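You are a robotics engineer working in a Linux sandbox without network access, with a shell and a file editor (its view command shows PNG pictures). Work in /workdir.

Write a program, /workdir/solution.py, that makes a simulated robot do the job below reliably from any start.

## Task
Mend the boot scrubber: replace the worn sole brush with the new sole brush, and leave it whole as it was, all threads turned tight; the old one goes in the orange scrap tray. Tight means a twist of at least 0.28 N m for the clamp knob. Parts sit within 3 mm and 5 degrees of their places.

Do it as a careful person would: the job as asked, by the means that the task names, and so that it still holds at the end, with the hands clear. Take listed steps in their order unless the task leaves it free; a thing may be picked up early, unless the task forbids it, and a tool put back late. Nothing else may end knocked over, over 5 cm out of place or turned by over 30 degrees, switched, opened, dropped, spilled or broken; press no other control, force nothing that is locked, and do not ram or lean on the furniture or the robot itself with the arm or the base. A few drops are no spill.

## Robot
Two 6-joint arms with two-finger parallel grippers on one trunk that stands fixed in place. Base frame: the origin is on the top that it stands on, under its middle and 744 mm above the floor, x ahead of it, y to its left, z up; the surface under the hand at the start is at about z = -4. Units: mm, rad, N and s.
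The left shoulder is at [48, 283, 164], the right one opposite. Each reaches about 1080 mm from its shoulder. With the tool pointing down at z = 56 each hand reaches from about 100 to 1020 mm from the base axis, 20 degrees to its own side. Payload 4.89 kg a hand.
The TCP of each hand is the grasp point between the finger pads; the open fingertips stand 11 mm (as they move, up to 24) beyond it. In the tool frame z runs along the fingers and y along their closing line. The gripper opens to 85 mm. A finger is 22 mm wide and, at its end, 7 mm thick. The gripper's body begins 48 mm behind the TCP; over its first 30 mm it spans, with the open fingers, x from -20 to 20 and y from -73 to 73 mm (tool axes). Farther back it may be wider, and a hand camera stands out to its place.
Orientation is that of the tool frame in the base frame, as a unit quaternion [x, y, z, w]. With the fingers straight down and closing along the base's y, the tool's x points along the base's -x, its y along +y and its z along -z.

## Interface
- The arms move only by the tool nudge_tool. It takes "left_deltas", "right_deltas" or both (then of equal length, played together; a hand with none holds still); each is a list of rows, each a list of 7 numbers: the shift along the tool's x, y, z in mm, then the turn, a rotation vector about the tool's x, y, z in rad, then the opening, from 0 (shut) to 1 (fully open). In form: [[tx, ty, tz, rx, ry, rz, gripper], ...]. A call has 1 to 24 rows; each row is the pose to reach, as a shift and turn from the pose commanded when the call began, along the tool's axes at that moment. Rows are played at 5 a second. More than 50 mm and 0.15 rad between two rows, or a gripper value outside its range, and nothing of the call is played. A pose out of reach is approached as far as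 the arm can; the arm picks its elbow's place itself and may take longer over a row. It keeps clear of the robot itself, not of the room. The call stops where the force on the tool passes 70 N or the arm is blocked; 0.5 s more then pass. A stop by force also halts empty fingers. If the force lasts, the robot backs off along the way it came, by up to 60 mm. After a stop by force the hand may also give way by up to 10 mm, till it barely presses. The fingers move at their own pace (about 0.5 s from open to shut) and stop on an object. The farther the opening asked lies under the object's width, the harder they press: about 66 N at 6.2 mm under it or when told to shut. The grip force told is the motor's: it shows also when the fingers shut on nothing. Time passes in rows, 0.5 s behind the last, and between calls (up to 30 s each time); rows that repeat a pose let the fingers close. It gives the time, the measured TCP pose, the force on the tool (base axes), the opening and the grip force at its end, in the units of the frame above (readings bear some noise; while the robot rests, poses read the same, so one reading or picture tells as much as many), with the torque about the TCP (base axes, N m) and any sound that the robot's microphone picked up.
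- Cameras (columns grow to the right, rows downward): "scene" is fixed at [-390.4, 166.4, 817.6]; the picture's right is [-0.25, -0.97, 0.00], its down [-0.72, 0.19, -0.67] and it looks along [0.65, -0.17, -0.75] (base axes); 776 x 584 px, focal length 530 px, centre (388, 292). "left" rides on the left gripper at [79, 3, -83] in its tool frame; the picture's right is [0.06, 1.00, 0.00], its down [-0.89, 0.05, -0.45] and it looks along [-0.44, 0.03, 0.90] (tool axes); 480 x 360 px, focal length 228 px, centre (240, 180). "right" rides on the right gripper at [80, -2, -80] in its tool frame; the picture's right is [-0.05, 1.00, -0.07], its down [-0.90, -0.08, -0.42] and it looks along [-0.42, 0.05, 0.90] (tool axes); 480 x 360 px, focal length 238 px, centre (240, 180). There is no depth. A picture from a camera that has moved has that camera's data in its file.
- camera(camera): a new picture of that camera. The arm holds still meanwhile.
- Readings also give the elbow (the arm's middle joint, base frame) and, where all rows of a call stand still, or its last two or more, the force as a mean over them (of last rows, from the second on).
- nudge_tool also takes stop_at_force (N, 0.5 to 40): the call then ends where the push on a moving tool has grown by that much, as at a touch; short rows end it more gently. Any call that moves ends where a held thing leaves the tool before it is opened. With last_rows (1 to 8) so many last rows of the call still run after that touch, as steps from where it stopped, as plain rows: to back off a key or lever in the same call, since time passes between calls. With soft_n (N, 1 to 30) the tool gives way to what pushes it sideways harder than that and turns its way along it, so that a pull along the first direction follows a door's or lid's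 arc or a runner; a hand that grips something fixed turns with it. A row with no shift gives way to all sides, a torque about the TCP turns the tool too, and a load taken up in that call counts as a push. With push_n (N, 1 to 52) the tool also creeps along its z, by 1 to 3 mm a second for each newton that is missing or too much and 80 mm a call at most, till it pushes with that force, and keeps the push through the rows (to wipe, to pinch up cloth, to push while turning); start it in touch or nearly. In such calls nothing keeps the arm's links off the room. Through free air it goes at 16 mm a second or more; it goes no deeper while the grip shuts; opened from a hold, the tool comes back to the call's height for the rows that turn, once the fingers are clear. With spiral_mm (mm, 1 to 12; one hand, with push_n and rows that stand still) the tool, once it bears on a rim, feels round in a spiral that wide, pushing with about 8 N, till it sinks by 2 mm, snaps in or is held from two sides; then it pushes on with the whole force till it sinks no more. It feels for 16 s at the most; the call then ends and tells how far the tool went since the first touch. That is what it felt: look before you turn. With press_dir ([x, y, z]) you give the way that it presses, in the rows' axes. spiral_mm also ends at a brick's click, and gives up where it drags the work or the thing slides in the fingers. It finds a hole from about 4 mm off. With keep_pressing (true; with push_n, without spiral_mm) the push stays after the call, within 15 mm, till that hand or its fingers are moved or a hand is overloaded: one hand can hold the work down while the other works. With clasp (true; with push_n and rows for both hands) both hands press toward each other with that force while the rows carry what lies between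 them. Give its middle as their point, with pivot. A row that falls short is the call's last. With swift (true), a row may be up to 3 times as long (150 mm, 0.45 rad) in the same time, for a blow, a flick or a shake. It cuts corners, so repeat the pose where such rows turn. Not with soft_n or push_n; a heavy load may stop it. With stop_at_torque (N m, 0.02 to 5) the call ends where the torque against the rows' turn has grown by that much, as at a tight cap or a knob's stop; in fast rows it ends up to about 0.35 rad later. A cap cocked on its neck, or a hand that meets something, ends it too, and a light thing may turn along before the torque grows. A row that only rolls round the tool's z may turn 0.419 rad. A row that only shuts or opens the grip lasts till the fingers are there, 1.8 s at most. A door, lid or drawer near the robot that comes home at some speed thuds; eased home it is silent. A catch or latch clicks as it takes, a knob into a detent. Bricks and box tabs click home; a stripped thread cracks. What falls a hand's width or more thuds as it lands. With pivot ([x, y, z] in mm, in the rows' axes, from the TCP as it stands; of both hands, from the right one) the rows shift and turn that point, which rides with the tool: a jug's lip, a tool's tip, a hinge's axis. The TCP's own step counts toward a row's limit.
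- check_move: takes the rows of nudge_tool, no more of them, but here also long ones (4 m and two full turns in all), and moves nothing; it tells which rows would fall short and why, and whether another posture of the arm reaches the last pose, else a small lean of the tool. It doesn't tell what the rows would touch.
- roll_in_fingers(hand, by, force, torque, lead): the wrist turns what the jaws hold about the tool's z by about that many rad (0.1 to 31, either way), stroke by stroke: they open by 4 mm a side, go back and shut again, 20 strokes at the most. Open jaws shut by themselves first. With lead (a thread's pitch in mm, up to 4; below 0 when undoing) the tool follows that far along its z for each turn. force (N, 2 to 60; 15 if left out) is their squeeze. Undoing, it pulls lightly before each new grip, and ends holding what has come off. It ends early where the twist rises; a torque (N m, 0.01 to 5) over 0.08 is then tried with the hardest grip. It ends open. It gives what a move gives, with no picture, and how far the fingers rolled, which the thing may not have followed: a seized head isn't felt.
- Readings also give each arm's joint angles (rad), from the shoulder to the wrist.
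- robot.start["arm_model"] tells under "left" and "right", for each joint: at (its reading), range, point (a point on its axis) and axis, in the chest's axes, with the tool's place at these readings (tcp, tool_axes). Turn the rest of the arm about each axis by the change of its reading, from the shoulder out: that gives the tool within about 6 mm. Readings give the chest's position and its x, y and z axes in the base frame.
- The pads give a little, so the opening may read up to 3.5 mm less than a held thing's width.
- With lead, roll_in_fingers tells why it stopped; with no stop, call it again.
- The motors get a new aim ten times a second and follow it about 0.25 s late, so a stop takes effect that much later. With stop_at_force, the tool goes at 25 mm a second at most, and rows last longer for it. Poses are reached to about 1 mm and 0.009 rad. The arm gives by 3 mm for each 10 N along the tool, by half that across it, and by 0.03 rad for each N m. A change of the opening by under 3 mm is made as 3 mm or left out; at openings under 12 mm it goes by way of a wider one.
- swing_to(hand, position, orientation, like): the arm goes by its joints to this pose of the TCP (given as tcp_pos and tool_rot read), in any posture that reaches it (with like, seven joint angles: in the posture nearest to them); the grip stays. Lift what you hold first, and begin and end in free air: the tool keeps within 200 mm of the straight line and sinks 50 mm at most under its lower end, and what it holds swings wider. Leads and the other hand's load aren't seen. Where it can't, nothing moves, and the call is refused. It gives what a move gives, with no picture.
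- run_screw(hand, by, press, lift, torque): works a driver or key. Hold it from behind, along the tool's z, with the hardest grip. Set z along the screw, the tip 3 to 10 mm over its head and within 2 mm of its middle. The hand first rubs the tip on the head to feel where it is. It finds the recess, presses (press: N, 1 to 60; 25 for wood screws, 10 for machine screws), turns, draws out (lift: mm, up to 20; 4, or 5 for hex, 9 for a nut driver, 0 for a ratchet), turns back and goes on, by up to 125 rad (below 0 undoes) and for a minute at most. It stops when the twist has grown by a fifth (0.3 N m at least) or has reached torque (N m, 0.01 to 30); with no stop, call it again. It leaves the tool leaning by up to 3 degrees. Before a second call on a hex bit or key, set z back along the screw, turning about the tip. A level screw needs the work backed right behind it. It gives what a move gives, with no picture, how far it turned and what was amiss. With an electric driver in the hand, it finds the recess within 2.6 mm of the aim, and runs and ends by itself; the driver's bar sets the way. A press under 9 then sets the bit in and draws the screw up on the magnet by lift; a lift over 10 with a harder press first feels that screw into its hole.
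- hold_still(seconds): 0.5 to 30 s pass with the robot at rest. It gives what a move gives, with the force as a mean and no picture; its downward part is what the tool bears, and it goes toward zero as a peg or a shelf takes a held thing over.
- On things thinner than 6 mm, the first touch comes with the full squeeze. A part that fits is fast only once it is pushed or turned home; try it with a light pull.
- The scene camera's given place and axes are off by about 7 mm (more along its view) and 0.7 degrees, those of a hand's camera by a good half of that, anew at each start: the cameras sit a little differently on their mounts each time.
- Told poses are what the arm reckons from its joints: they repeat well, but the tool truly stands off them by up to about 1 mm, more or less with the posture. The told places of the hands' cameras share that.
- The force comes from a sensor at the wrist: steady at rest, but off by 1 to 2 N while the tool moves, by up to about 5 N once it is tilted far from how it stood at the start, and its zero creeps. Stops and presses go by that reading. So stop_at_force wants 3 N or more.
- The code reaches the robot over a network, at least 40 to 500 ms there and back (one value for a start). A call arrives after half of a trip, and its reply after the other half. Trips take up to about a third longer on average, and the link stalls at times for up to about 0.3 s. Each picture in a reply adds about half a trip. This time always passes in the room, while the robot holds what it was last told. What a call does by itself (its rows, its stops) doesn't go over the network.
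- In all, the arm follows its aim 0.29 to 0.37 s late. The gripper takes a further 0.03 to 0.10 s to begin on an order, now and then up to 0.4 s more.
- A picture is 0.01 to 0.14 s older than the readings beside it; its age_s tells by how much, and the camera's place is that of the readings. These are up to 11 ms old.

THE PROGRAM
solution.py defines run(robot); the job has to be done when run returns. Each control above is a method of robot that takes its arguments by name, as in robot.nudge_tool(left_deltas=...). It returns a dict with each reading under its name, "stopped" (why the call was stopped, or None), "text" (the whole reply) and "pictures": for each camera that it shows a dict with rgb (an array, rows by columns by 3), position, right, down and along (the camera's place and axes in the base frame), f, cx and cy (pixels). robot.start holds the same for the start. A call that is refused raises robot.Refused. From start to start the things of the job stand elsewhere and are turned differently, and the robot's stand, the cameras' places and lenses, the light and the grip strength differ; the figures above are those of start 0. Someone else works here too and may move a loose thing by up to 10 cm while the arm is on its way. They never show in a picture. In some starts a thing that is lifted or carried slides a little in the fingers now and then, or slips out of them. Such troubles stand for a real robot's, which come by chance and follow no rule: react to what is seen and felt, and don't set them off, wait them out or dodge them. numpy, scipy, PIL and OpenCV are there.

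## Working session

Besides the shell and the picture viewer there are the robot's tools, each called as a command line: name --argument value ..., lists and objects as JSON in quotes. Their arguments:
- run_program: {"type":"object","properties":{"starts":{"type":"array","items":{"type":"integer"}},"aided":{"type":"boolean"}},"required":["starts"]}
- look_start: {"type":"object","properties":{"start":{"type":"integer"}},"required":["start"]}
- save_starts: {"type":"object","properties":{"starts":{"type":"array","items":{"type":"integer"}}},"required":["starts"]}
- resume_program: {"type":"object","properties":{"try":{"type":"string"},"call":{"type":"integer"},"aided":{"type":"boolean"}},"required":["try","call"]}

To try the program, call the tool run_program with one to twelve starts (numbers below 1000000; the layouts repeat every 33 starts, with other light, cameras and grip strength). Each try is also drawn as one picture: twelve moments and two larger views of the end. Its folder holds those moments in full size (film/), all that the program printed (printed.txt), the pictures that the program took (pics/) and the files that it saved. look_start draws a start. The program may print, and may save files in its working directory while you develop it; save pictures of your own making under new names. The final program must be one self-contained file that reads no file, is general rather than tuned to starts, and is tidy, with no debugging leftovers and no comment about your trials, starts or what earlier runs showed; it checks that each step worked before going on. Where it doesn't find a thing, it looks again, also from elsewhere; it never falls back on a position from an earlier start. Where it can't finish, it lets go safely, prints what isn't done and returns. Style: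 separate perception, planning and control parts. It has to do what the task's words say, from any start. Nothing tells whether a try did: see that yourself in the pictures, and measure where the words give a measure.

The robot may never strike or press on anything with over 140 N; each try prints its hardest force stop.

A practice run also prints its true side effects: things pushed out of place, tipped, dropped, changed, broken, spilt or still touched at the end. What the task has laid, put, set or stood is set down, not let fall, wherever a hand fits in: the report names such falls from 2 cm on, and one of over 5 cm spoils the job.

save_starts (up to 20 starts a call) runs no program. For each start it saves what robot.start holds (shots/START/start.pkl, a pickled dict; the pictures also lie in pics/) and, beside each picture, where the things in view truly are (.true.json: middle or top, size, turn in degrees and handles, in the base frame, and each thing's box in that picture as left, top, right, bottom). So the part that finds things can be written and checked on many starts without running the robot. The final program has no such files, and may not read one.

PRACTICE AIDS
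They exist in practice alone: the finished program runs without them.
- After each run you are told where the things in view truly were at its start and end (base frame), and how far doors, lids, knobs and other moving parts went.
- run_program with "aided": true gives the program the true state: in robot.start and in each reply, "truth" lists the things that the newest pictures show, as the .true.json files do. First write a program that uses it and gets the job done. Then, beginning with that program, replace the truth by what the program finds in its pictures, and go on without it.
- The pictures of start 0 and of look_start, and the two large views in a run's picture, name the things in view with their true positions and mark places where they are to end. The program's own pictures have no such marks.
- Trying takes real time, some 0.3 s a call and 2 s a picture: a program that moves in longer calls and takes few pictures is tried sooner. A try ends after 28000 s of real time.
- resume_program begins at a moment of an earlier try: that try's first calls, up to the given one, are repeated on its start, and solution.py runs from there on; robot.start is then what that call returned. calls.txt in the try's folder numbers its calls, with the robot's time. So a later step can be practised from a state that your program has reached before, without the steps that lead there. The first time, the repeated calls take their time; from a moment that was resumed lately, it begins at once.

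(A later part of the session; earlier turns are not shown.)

```bash
cd /workdir && wc -l src/*.py dev/*.py && cat runs/020_start1/log.txt | cut -c1-260
```

```text
   187 src/a_geometry.py
    89 src/b_parts.py
   252 src/c_perception.py
   114 src/c_search.py
   108 src/c_tracking.py
   107 src/d_kinematics.py
   219 src/d_planner.py
   121 src/e_arm.py
   113 src/f_skills.py
   196 src/g_job.py
     5 dev/build.py
    78 dev/data.py
    56 dev/debug.py
    13 dev/e1.py
    13 dev/e2.py
    19 dev/e3.py
    23 dev/e4.py
    30 dev/e5.py
    15 dev/e6.py
    37 dev/e7.py
    49 dev/lib0.py
     7 dev/list.py
    10 dev/mont.py
     8 dev/t1.py
    25 dev/t2.py
    16 dev/t3.py
    21 dev/t4.py
    15 dev/t5.py
    22 dev/t6.py
    23 dev/t7.py
    32 dev/t_col.py
    21 dev/t_col2.py
    24 dev/t_kin.py
    15 dev/t_start.py
  2083 total
[1 1s]   . l 1 [0. 0. 0.] rz 0.00 g 85  -> [451.9, 145.7, 403.5] F [-0.05, -0.02, -0.06] T [0.0, -0.01, 0.0] w 85.1 0.1 
[1 1s]   . r 1 [0. 0. 0.] rz 0.00 g 85  -> [519.0, -298.8, 410.5] F [0.05, -0.01, 0.0] T [-0.01, 0.01, 0.01] w 85.1 0.0 
[2 3s]   . l 5 [121.9  24.3  13.5] rz 0.00 g 85  -> [330.6, 170.0, 389.9] F [0.4, 0.2, -0.3] T [-0.02, 0.07, 0.03] w 85.1 0.1 
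[2 3s]   . r 5 [189.  128.8  20.5] rz 0.00 g 85  -> [329.9, -170.5, 389.4] F [0.1, -0.5, 0.2] T [0.08, 0.02, -0.01] w 85.1 0.1 
[3 3s] look left
[4 3s] look right
[5 5s]   . l 4 [ 80.6  60.  -20.4] rz -0.00 g 85  -> [249.5, 230.0, 410.3] F [0.9, 1.0, 0.8] T [-0.11, 0.06, 0.06] w 85.1 0.0 
[5 5s]   . r 4 [ 79.8 -59.5 -20.8] rz -0.00 g 85  -> [250.4, -229.5, 410.6] F [-0.4, 0.4, -1.0] T [-0.03, 0.01, 0.05] w 85.1 0.0 
[6 5s] look left
[7 5s] look right
[7 5s] discover True leaflet at [ 619.8 -167.5  133.5] yaw -94.1 tilt 0.0 sup 0.79 191 3.1s
[7 5s] discover True scrubber at [283.9 -64.3  65.3] yaw -104.8 tilt 0.0 sup 0.87 875 4.4s
[7 5s] discover True tray at [460.4 199.2  13.5] yaw 87.8 tilt 0.0 sup 0.90 208 1.7s
[7 5s]  journey left [297.3 -27.5 207.4] [[], [1, 64, 1]] 0.1s
[8 18s]   . l 10 [-131.  -258.   161.3] rz -1.14 g 85  -> [296.3, -27.5, 207.4] F [0.1, 0.1, -0.1] T [-0.01, 0.03, 0.04] w 85.1 0.1 
[9 18s] look left
[9 18s]  journey left [297.3 -96.3 207.4] [[1, 54, 1], [1, 54, 1]] 0.2s
[10 23s]   . r 15 [ -97.9 -130.9  -36.1] rz -1.74 g 85  -> [353.8, -360.8, 399.7] F [-0.4, -0.1, 0.5] T [0.01, -0.05, -0.01] w 85.1 0.0 
[11 27s]   . l 18 [ 62.9 -25.   12.8] rz 2.35 g 85  -> [297.2, -97.2, 207.4] F [0.2, 0.8, -0.2] T [-0.14, 0.06, 0.04] w 85.1 0.1 
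[12 27s] look left
[12 27s]  journey right [297.3 -27.5 207.4] [[1, 95, 1], [1, 76, 1]] 0.2s
[13 31s]   . l 13 [ 435.2  218.4 -108.3] rz 0.57 g 85  -> [354.0, 359.9, 399.4] F [0.2, -0.2, 0.0] T [0.05, 0.03, 0.0] w 85.1 0.1 
[14 34s]   . r 10 [-337.7  -10.5  192.6] rz 0.57 g 85  -> [296.1, -27.7, 206.9] F [0.0, -0.3, -0.4] T [0.03, 0.0, -0.01] w 85.1 0.1 
[15 34s] look right
[15 34s]  journey right [297.3 -96.3 207.4] [[], [1, 55, 1]] 0.1s
[16 39s]   . r 18 [ 62.9 -25.   12.8] rz 2.35 g 85  -> [295.8, -96.8, 207.2] F [0.0, 0.4, 0.2] T [-0.04, 0.01, -0.01] w 85.1 0.0 
[17 39s] look right
[17 39s]  assembly base err [ 0.1 -0.4  0.4] yaw 0.5 tilt 0.0/0 true [283.0, -62.0, 63.0] -105.0 len 303.9 sup 0.66 293
[17 39s] discover True tray err [-11.3  -1.1  -0.5] yaw -0.1 tilt 0.0/0 true [468.0, 198.0, 13.0] -92.0 sup 0.91 279 3.7s
[17 39s] discover True new brush err [ 0.7 -0.7 -0.5] yaw -0.0 tilt 0.0/0 true [320.0, -336.0, 17.0] -8.0 sup 0.95 177 1.9s
[17 39s] PLAN knob ('right', array([ 0. ,  0. , 28.5]), 'cost 0', 'to', array([  75. , -150. ,   -3.4])) 0.0s
[17 39s]  journey right [ 255.5 -168.8  192.4] [[], [1, 29, 1]] 0.1s
[18 54s]   . r 14 [-54.4 -65.2   4.3] rz -1.89 g 85  -> [254.7, -168.9, 191.9] F [0.0, -0.1, -0.3] T [0.03, 0.01, -0.01] w 85.1 0.0 
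[19 54s] look right
[19 54s]  assembly base err [0.6 0.3 0.3] yaw 0.5 tilt 0.0/0 true [283.0, -62.0, 63.0] -105.0 len 303.9 sup 0.98 72
[19 54s] track True knob err [1.1 0.7 0.9] yaw 0.8 tilt 0.0/0 true [255.0, -169.0, 125.0] 100.0 sup 0.69 53
[20 56s]   . r 1 [-1.6 -0.6 25.3] rz -0.00 g 54  -> [255.9, -169.1, 166.9] F [0.1, 0.4, 0.2] T [-0.04, 0.03, -0.01] w 54.4 0.1 
[21 57s]   . r 1 [-0.7  0.5  0.3] rz 0.00 g 54  -> [256.4, -168.4, 167.0] F [0.1, -0.1, 0.2] T [0.02, 0.01, -0.01] w 54.4 0.0 
[22 58s]   . r 1 [0.2 0.2 0.4] rz -0.01 g 54  -> [256.0, -167.9, 166.0] F [0.0, -0.3, 0.5] T [0.05, -0.01, -0.01] w 54.4 0.1 
[23 60s]   . r 5 [ 0.   0.  24.8] rz 0.00 g 54 {'stop_at_force': 7} -> [256.0, -167.5, 141.7] F [-0.3, -0.2, 0.5] T [0.03, -0.04, 0.0] w 54.4 0.1 
[24 64s]   . r 10 [0. 0. 0.] rz 1.73 g 0  -> [255.2, -168.0, 141.6] F [-1.57, -1.7, 1.05] T [-0.17, 0.17, 0.03] w 40.3 85.0 
[25 66s]   . r 5 [ 0.   0.  -0.2] rz -1.00 g 0  -> [254.9, -168.3, 141.8] F [-3.0, -3.4, 1.1] T [-0.11, 0.18, -0.04] w 40.3 84.6 
[26 70s]   . r 8 [0. 0. 0.] rz 1.00 g 36  -> [255.1, -167.9, 142.0] F [-2.55, -0.86, 0.62] T [0.03, -0.01, 0.0] w 40.7 32.2 
[27 71s]   . r 1 [ 0.1 -0.3  0. ] rz 0.00 g 36  -> [255.1, -167.9, 142.0] F [-0.3, -0.6, -0.1] T [0.07, 0.01, 0.02] w 40.7 32.0 
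[28 73s]   . r 8 [ 0.   0.  -0.6] rz -3.00 g 36  -> [255.8, -169.3, 142.7] F [-0.5, -4.9, -0.1] T [-0.09, -0.26, -0.05] w 40.7 31.8 
[29 78s]   . r 13 [0. 0. 0.] rz 3.00 g 36  -> [255.0, -168.2, 142.7] F [-0.67, -0.82, 0.46] T [0.03, 0.05, -0.05] w 40.7 39.9 
[30 80s]   . r 8 [ 0.   0.  -0.6] rz -3.00 g 36  -> [255.6, -169.1, 143.2] F [0.5, -5.3, 0.0] T [0.0, -0.22, -0.04] w 40.7 40.5 
[31 85s]   . r 13 [0. 0. 0.] rz 3.00 g 36  -> [254.9, -167.9, 142.9] F [-2.65, -0.52, 0.59] T [0.03, -0.02, 0.0] w 40.3 32.2 
[32 86s]   . r 1 [ 0.1 -0.3  0. ] rz 0.00 g 36  -> [254.9, -167.9, 142.9] F [-0.2, 0.1, -0.3] T [-0.04, 0.01, -0.06] w 40.3 32.1 
[33 88s]   . r 8 [ 0.   0.  -0.6] rz -3.00 g 36  -> [255.3, -169.3, 143.6] F [0.0, -5.3, 1.1] T [-0.13, -0.08, -0.05] w 40.3 32.4 
[34 93s]   . r 13 [0. 0. 0.] rz 3.00 g 36  -> [254.7, -168.4, 143.7] F [-1.36, -1.58, 0.43] T [0.04, 0.04, 0.01] w 40.0 24.4 
[35 95s]   . r 8 [ 0.   0.  -0.6] rz -3.00 g 36  -> [255.1, -169.2, 144.3] F [-0.2, -5.6, 0.4] T [-0.08, -0.08, -0.06] w 40.0 24.0 
[36 100s]   . r 13 [0. 0. 0.] rz 3.00 g 36  -> [254.9, -168.2, 144.4] F [-1.26, -1.68, 0.37] T [-0.06, 0.04, 0.01] w 40.7 36.5 
[37 102s]   . r 8 [ 0.   0.  -0.6] rz -3.00 g 36  -> [255.4, -168.9, 144.8] F [-2.7, -3.8, 1.8] T [-0.06, -0.26, -0.04] w 40.7 36.3 
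[38 104s]   . r 3 [ 0.  0. -3.] rz 0.00 g 36  -> [255.4, -169.0, 144.8] F [1.86, -4.89, -4.85] T [-0.16, -0.06, 0.0] w 40.7 36.2 
[39 105s]   . r 1 [0. 0. 3.] rz 0.00 g 36  -> [255.4, -168.9, 144.8] F [0.1, -5.3, 0.7] T [-0.13, -0.08, 0.01] w 40.7 36.7 
[40 109s]   . r 13 [0. 0. 0.] rz 3.00 g 36  -> [254.8, -168.0, 144.8] F [-0.78, -0.79, 0.01] T [0.0, 0.0, -0.04] w 40.7 33.0 
[41 112s]   . r 8 [ 0.   0.  -0.6] rz -3.00 g 36  -> [255.3, -169.2, 145.3] F [-1.8, -6.3, 1.9] T [-0.02, -0.26, -0.05] w 40.7 32.4 
[42 113s]   . r 3 [ 0.  0. -3.] rz 0.00 g 36  -> [255.3, -169.2, 145.3] F [1.87, -3.86, -7.22] T [-0.13, -0.2, -0.05] w 40.7 33.2 
[43 114s]   . r 1 [0. 0. 3.] rz 0.00 g 36  -> [255.3, -169.2, 145.3] F [-0.5, -4.9, 0.3] T [-0.15, -0.09, 0.02] w 40.7 32.9 
[44 119s]   . r 13 [0. 0. 0.] rz 3.00 g 36  -> [254.6, -168.1, 145.3] F [-0.5, -0.46, 0.05] T [0.0, -0.02, -0.04] w 40.0 31.8 
[45 121s]   . r 8 [ 0.   0.  -0.6] rz -3.00 g 36  -> [255.0, -169.1, 145.8] F [-0.6, -5.1, 0.4] T [-0.1, -0.09, -0.05] w 40.0 31.7 
[46 123s]   . r 3 [ 0.  0. -3.] rz 0.00 g 36  -> [255.0, -169.1, 145.8] F [1.67, -3.83, -7.93] T [-0.1, -0.14, -0.01] w 40.0 31.5 
[47 124s]   . r 1 [0. 0. 3.] rz 0.00 g 36  -> [255.0, -169.0, 145.8] F [0.0, -5.2, 0.9] T [-0.09, -0.22, -0.01] w 40.0 31.6 
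[48 128s]   . r 13 [0. 0. 0.] rz 3.00 g 36  -> [254.7, -168.1, 145.5] F [-1.49, -2.1, 0.6] T [0.05, 0.02, 0.01] w 40.0 30.1 
[49 131s]   . r 8 [ 0.   0.  -0.6] rz -3.00 g 36  -> [255.3, -169.2, 146.3] F [0.7, -5.3, 1.0] T [-0.05, -0.06, -0.06] w 40.0 29.7 
[50 132s]   . r 3 [ 0.  0. -3.] rz 0.00 g 36  -> [255.3, -169.3, 146.3] F [2.08, -4.34, -7.96] T [-0.1, -0.07, -0.03] w 40.0 29.6 
[51 133s]   . r 1 [0. 0. 3.] rz 0.00 g 36  -> [255.3, -169.2, 146.3] F [0.5, -5.8, 1.1] T [0.0, -0.02, -0.02] w 40.0 29.7 
[52 138s]   . r 13 [0. 0. 0.] rz 3.00 g 36  -> [254.5, -168.3, 146.3] F [-1.1, -1.65, 0.03] T [-0.07, 0.05, 0.01] w 40.7 36.1 
[53 140s]   . r 8 [ 0.   0.  -0.6] rz -3.00 g 36  -> [255.0, -168.9, 146.6] F [-2.4, -3.7, 1.0] T [-0.1, -0.12, -0.05] w 40.7 35.8 
[54 142s]   . r 3 [ 0.  0. -3.] rz 0.00 g 36  -> [255.0, -168.9, 146.5] F [1.77, -5.01, -6.43] T [-0.1, -0.06, -0.01] w 40.7 35.4 
[55 142s]   . r 1 [0. 0. 3.] rz 0.00 g 36  -> [255.0, -168.9, 146.5] F [-1.1, -7.0, 0.4] T [0.21, -0.37, -0.03] w 40.7 35.9 
[56 147s]   . r 13 [0. 0. 0.] rz 3.00 g 36  -> [254.9, -168.5, 146.6] F [-1.66, -2.19, 0.5] T [0.17, -0.09, 0.0] w 40.7 32.1 
[57 148s]   . r 1 [-0.1 -0.3  0. ] rz 0.00 g 36  -> [254.9, -168.5, 146.6] F [-3.8, -4.6, 1.2] T [0.22, -0.16, -0.03] w 40.7 32.5 
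[58 150s]   . r 8 [ 0.   0.  -0.6] rz -3.00 g 36  -> [255.2, -168.6, 147.3] F [0.3, 0.0, 0.1] T [0.01, 0.03, 0.0] w 40.7 32.4 
[59 152s]   . r 3 [ 0.  0. -3.] rz 0.00 g 36  -> [255.2, -168.5, 151.1] F [0.07, -0.33, -0.35] T [0.08, 0.01, -0.01] w 40.7 32.5 
[60 153s]   . r 3 [ 0.  0. -3.] rz 0.00 g 36 {'stop_at_force': 4} -> [255.0, -168.5, 153.2] F [0.3, -0.2, -0.7] T [0.04, 0.03, -0.03] w 40.7 32.1 
[61 154s]   . r 1 [0. 0. 6.] rz 0.00 g 36  -> [254.9, -168.4, 148.0] F [0.0, 0.1, -0.1] T [-0.01, -0.01, 0.0] w 40.7 33.0 
[62 156s]   . r 2 [0. 0. 0.] rz 0.00 g 0  -> [254.8, -168.5, 147.0] F [-0.11, -0.37, -1.47] T [0.64, -1.0, 0.03] w 40.7 80.7 
[63 157s]   . r 5 [  0.    0.  -22.9] rz 0.00 g 0 {'stop_at_force': 25.5} -> [253.7, -168.6, 147.0] F [-2.8, -1.1, 0.5] T [0.03, 0.05, -0.01] w 40.7 80.3 stopped in row 3 (right hand): the force on t
[63 157s] PRINT Trouble: the knob sticks.
[63 157s] PRINT Not done: the knob sticks.
```

```bash
cd /workdir && cat src/a_geometry.py src/b_parts.py
```

```text
"""Mend the boot scrubber: swap its worn sole brush for the new one.

The file has four parts: geometry (shapes of the parts), perception (what the
hand cameras show), planning (reach, clearance, grasps, parking) and control
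(moves, skills and the job).  Units are mm, rad and N; poses are 4 x 4 matrices.
"""
import itertools
from dataclasses import dataclass, field, replace
from functools import cached_property

import cv2
import numpy as np
from scipy import ndimage
from scipy.spatial.transform import Rotation

# =============================================================================
# Geometry
# =============================================================================

SIDES = ("left", "right")
X, Y, Z = np.eye(3)
FULL_OPENING = 85.0


class Trouble(Exception):
    """A step did not work out."""


def pose(position=(0, 0, 0), rotation=None):
    result = np.eye(4)
    result[:3, 3] = position
    if rotation is not None:
        result[:3, :3] = rotation
    return result


def turn(vector):
    return Rotation.from_rotvec(vector).as_matrix()


def flat_pose(x, y, z, yaw):
    return pose((x, y, z), turn(yaw * Z))


def pointing_down(yaw, pitch=0.0):
    """Tool axes with the fingers down; a positive pitch brings the camera over them."""
    return turn(yaw * Z) @ np.diag([-1.0, 1.0, -1.0]) @ turn(pitch * Y)


def inverse(frame):
    return pose(-frame[:3, :3].T @ frame[:3, 3], frame[:3, :3].T)


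def apply(frame, points):
    return np.asarray(points, float) @ frame[:3, :3].T + frame[:3, 3]


def shifted(frame, offset):
    return pose(frame[:3, 3] + offset, frame[:3, :3])


def yaw_of(frame):
    return float(np.arctan2(frame[1, 0], frame[0, 0]))


def tilt_of(frame):
    return float(np.arccos(np.clip(frame[2, 2], -1, 1)))


def step_between(first, second):
    """Shift and rotation vector from one pose to another, in the first one's axes."""
    step = inverse(first) @ second
    return step[:3, 3], Rotation.from_matrix(step[:3, :3]).as_rotvec()


def gap_between(first, second):
    """Distance and angle between two poses."""
    return tuple(float(np.linalg.norm(part)) for part in step_between(first, second))


def straight_line(first, second, stride, twist=0.13):
    """Evenly spaced poses after the first up to the second."""
    shift, spin = step_between(first, second)
    count = int(max(1, np.ceil(np.linalg.norm(shift) / stride), np.ceil(np.linalg.norm(spin) / twist)))
    return [first @ pose(shift * k / count, turn(spin * k / count)) for k in range(1, count + 1)]


def unit(vectors):
    return vectors / np.maximum(np.linalg.norm(vectors, axis=-1, keepdims=True), 1e-9)


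def wrapped(angle, period=2 * np.pi):
    return (angle + period / 2) % period - period / 2


def grid(xs, ys, z):
    return np.stack(np.meshgrid(xs, ys, [float(z)], indexing="ij"), -1)[:, :, 0]


def fingertip_reach(opening):
    """How far the fingertips stand beyond the TCP: they swing outward as they shut."""
    return np.sqrt(57.0 ** 2 - (opening / 2 - 6.2) ** 2) - 33.0


@dataclass
class Solid:
    """A box or, if round, a cylinder about its own z."""
    frame: np.ndarray
    half: np.ndarray
    colour: str = "table"
    round: bool = False

    def placed(self, frame, scale=1.0):
        return replace(self, frame=frame @ pose(self.frame[:3, 3] * scale, self.frame[:3, :3]), half=self.half * scale)

    def local(self, points):
        return (points - self.frame[:3, 3]) @ self.frame[:3, :3]

    def lattice(self, spacing):
        """Points spread over the surface."""
        axes = [np.linspace(-1, 1, int(np.ceil(2 * h / spacing)) + 1 + self.round) for h in self.half]
        points = np.stack(np.meshgrid(*axes), -1).reshape(-1, 3)
        points = points[np.abs(points).max(1) > 0.999]
        if self.round:
            points[:, :2] /= np.maximum(np.linalg.norm(points[:, :2], axis=1, keepdims=True), 1)
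        return apply(self.frame, points * self.half)

    def distance(self, points):
        local = self.local(points)
        excess = np.abs(local) - self.half
        if self.round:
            excess = np.stack([np.hypot(local[..., 0], local[..., 1]) - self.half[0], excess[..., 2]], -1)
        return np.linalg.norm(np.maximum(excess, 0), axis=-1) + np.minimum(excess.max(-1), 0)

    def entry(self, eye, rays):
        """How far along each ray from the eye the solid begins; infinite where the ray misses it."""
        origin, rays = self.local(eye), rays @ self.frame[:3, :3] + 1e-12
        low, high = (-self.half - origin) / rays, (self.half - origin) / rays
        enter, leave = np.minimum(low, high).max(-1), np.maximum(low, high).min(-1)
        if self.round:
            speed = (rays[..., :2] ** 2).sum(-1)
            middle = -(rays[..., :2] @ origin[:2]) / speed
            chord = np.sqrt(np.maximum(middle ** 2 - (origin[:2] @ origin[:2] - self.half[0] ** 2) / speed, 0))
            enter, leave = np.maximum(enter, middle - chord), np.minimum(leave, middle + chord)
        return np.where((enter < leave) & (enter > 0), enter, np.inf)

    def edges(self, eye, spacing):
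        """Points along the edges and the outline as seen from the eye, and the way these run there."""
        points, ways = [], []

        def add_line(middle, axis):
            count = max(1, round(2 * self.half[axis] / spacing))
            way = np.eye(3)[axis]
            points.append(middle + np.outer((np.arange(count) + 0.5) / count * 2 - 1, way * self.half[axis]))
            ways.append(np.tile(way, (count, 1)))

        if self.round:
            radius, (x, y, _) = self.half[0], self.local(eye)
            angles = np.linspace(0, 2 * np.pi, max(8, round(2 * np.pi * radius / spacing)), endpoint=False)
            ring = np.outer(np.cos(angles), X) + np.outer(np.sin(angles), Y)
            for sign in (-1, 1):
                points.append(radius * ring + sign * self.half[2] * Z)
                ways.append(np.cross(Z, ring))
                if np.hypot(x, y) > radius:
                    angle = np.arctan2(y, x) + sign * np.arccos(radius / np.hypot(x, y))
                    add_line(radius * (np.cos(angle) * X + np.sin(angle) * Y), 2)
        else:
            for axis, first, second in itertools.product(range(3), (-1, 1), (-1, 1)):
                add_line(np.roll([0, first, second], axis) * self.half, axis)
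        return apply(self.frame, np.concatenate(points)), np.concatenate(ways) @ self.frame[:3, :3].T


def box(colour, xs, ys, zs):
    """A box from its spans; a single number is a span to both sides."""
    spans = np.array([(-span, span) if np.isscalar(span) else span for span in (xs, ys, zs)], float)
    return Solid(pose(spans.mean(1)), np.abs(spans[:, 1] - spans[:, 0]) / 2, colour)


def cylinder(colour, x, y, radius, zs):
    return replace(box(colour, (x - radius, x + radius), (y - radius, y + radius), zs), round=True)


def mirrored(solids, axis):
    """The solids together with their mirror images."""
    return solids + [replace(solid, frame=pose(solid.frame[:3, 3] * (1 - 2 * axis))) for solid in solids]


def gripper_solids(opening):
    """The fingers, their links and the gripper's body, in the tool frame."""
    tip, half = fingertip_reach(opening), opening / 2
    return mirrored([box("black", 11, (half, half + 1), (tip - 39, tip - 2)),
                     box("robot", 11, (half + 1, half + 7.5), (tip - 39, tip - 3)),
                     box("robot", 7, (half + 7, half + 13.5), (tip - 45, tip - 5)),
                     box("robot", 19, (half - 1, half + 19), (-80, tip - 43)),
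                     box("robot", 13, (half + 18, half / 2 + 51), (-95, tip - 52)),
                     box("robot", 33, (0, 42), (-140, -66))], Y)


# The things at their nominal size, each with its origin at its foot.
STUD_X, STUD_TOP = 105.0, 127.5
POCKET_FLOOR, FRAME_SEAT, BLOCK_SEAT, KNOB_SEAT = 12.0, 26.5, 29.5, 109.5
SHAPES = {
    "base": [box("green", 145, 78, (0, POCKET_FLOOR))] + mirrored(
        mirrored([box("green", (50, 86), (27, 62), (POCKET_FLOOR, FRAME_SEAT))], Y)
        + [box("green", (86, 122), 62, (POCKET_FLOOR, FRAME_SEAT)),
           cylinder("steel", STUD_X, 0, 4, (FRAME_SEAT, STUD_TOP))], X),
    "worn brush": [box("worn", 85, 26, (0, 14)), box("bristle", 64, 21, (14, 36))],
    "new brush": [box("wood", 85, 26, (0, 14)), box("red", 64, 20, (14, 38))],
    "frame": [box("steel", 65, (-70, -67), (3, 34))] + mirrored([box("steel", 68, (24, 70), (0, 3))], Y) + mirrored(
        [box("steel", (68, 128), 70, (0, 3)), box("steel", (125, 128), 62, (3, 15)),
         cylinder("black", STUD_X, 0, 5.5, (-0.05, 3.05))], X),
    "side brush": [box("wood", 19, 60, (0, 80)), box("bristle", (19, 54), 53, (24, 63)),
                   cylinder("black", 0, 0, 5, (-0.05, 80.05))],
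    "knob": [cylinder("grey", 0, 0, 16.5, (8, 24)), cylinder("brass", 0, 0, 13, (0, 8)),
             cylinder("black", 0, 0, 4.3, (-0.05, 24.05))]
    + [cylinder("grey", 14 * np.cos(angle), 14 * np.sin(angle), 5.5, (8, 24)) for angle in np.arange(6) * np.pi / 3],
    "tray": [box("orange", 49, 110, (0, 4))] + mirrored([box("orange", (49, 55), 116, (25, 35))], X)
    + mirrored([box("orange", 55, (110, 116), (25, 35))], Y)
    + mirrored([box("orange", (47, 50), 111, (0, 25))], X) + mirrored([box("orange", 50, (108, 111), (0, 25))], Y),
    "leaflet": [box("steel", 210, (0, 2), (0, 306)).placed(pose(rotation=turn(-np.pi / 6 * X))),
                box("steel", 210, (0, 193), (0, 2))],
    "mast": [cylinder("robot", 0, 0, 55, (-10, 45)), cylinder("robot", 0, 0, 44, (45, 86)),
             box("robot", (-132, 74), 27, (86, 105)),
             cylinder("robot", 0, 0, 22, (0, 900)).placed(pose((-4, 0, 104), turn(-0.24 * Y)))]
    + mirrored([box("robot", (-46, 166), (314, 526), (-14, -12))], Y),
    "fingers": gripper_solids(FULL_OPENING),
}
SYMMETRY = {"knob": 6, "worn brush": 2, "new brush": 2, "tray": 2}

# What sits where on the base, from the bottom up.
SEATS = [("worn brush", flat_pose(0, 0, POCKET_FLOOR, 0)), ("frame", flat_pose(0, 0, FRAME_SEAT, 0)),
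         ("side brush", flat_pose(-STUD_X, 0, BLOCK_SEAT, 0)), ("side brush", flat_pose(STUD_X, 0, BLOCK_SEAT, np.pi)),
         ("knob", flat_pose(-STUD_X, 0, KNOB_SEAT, 0)), ("knob", flat_pose(STUD_X, 0, KNOB_SEAT, 0))]
SHAPES["scrubber"] = SHAPES["base"][:1] + [solid.placed(seat) for kind, seat in SEATS for solid in SHAPES[kind]
                                           if solid.half[:2].max() > 15]


@dataclass(eq=False)
class Thing:
    kind: str
    frame: np.ndarray
    scale: float = 1.0
    seat: np.ndarray = None

    def solids(self):
        return [solid.placed(self.frame, self.scale) for solid in SHAPES[self.kind]]

    def points(self, spacing):
        return np.concatenate([solid.lattice(spacing) for solid in self.solids()])

    def hull_points(self):
        return np.concatenate([solid.lattice(18) for solid in self.solids() if solid.half[:2].max() > 10])

    @property
    def middle(self):
        corners = self.at(np.eye(4)).points(1e3)
        return apply(self.frame, (corners.min(0) + corners.max(0)) / 2)

    def at(self, frame):
        return replace(self, frame=frame)

    def alike(self):
        """The poses in which the thing looks and fits as it does now."""
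        count = SYMMETRY.get(self.kind, 1)
        return [self.frame @ flat_pose(0, 0, 0, 2 * np.pi * k / count) for k in range(count)]

    def turned(self, yaw):
        """The thing turned about the vertical through its middle."""
        return self.at(flat_pose(*self.middle, yaw) @ shifted(self.frame, -self.middle))

    def laid(self, spot, rotation):
        """The thing with these axes, resting on the spot."""
        loose = self.at(pose(rotation=rotation))
        return self.at(pose(spot - np.append(loose.middle[:2], loose.points(1e3)[:, 2].min()), rotation))
```

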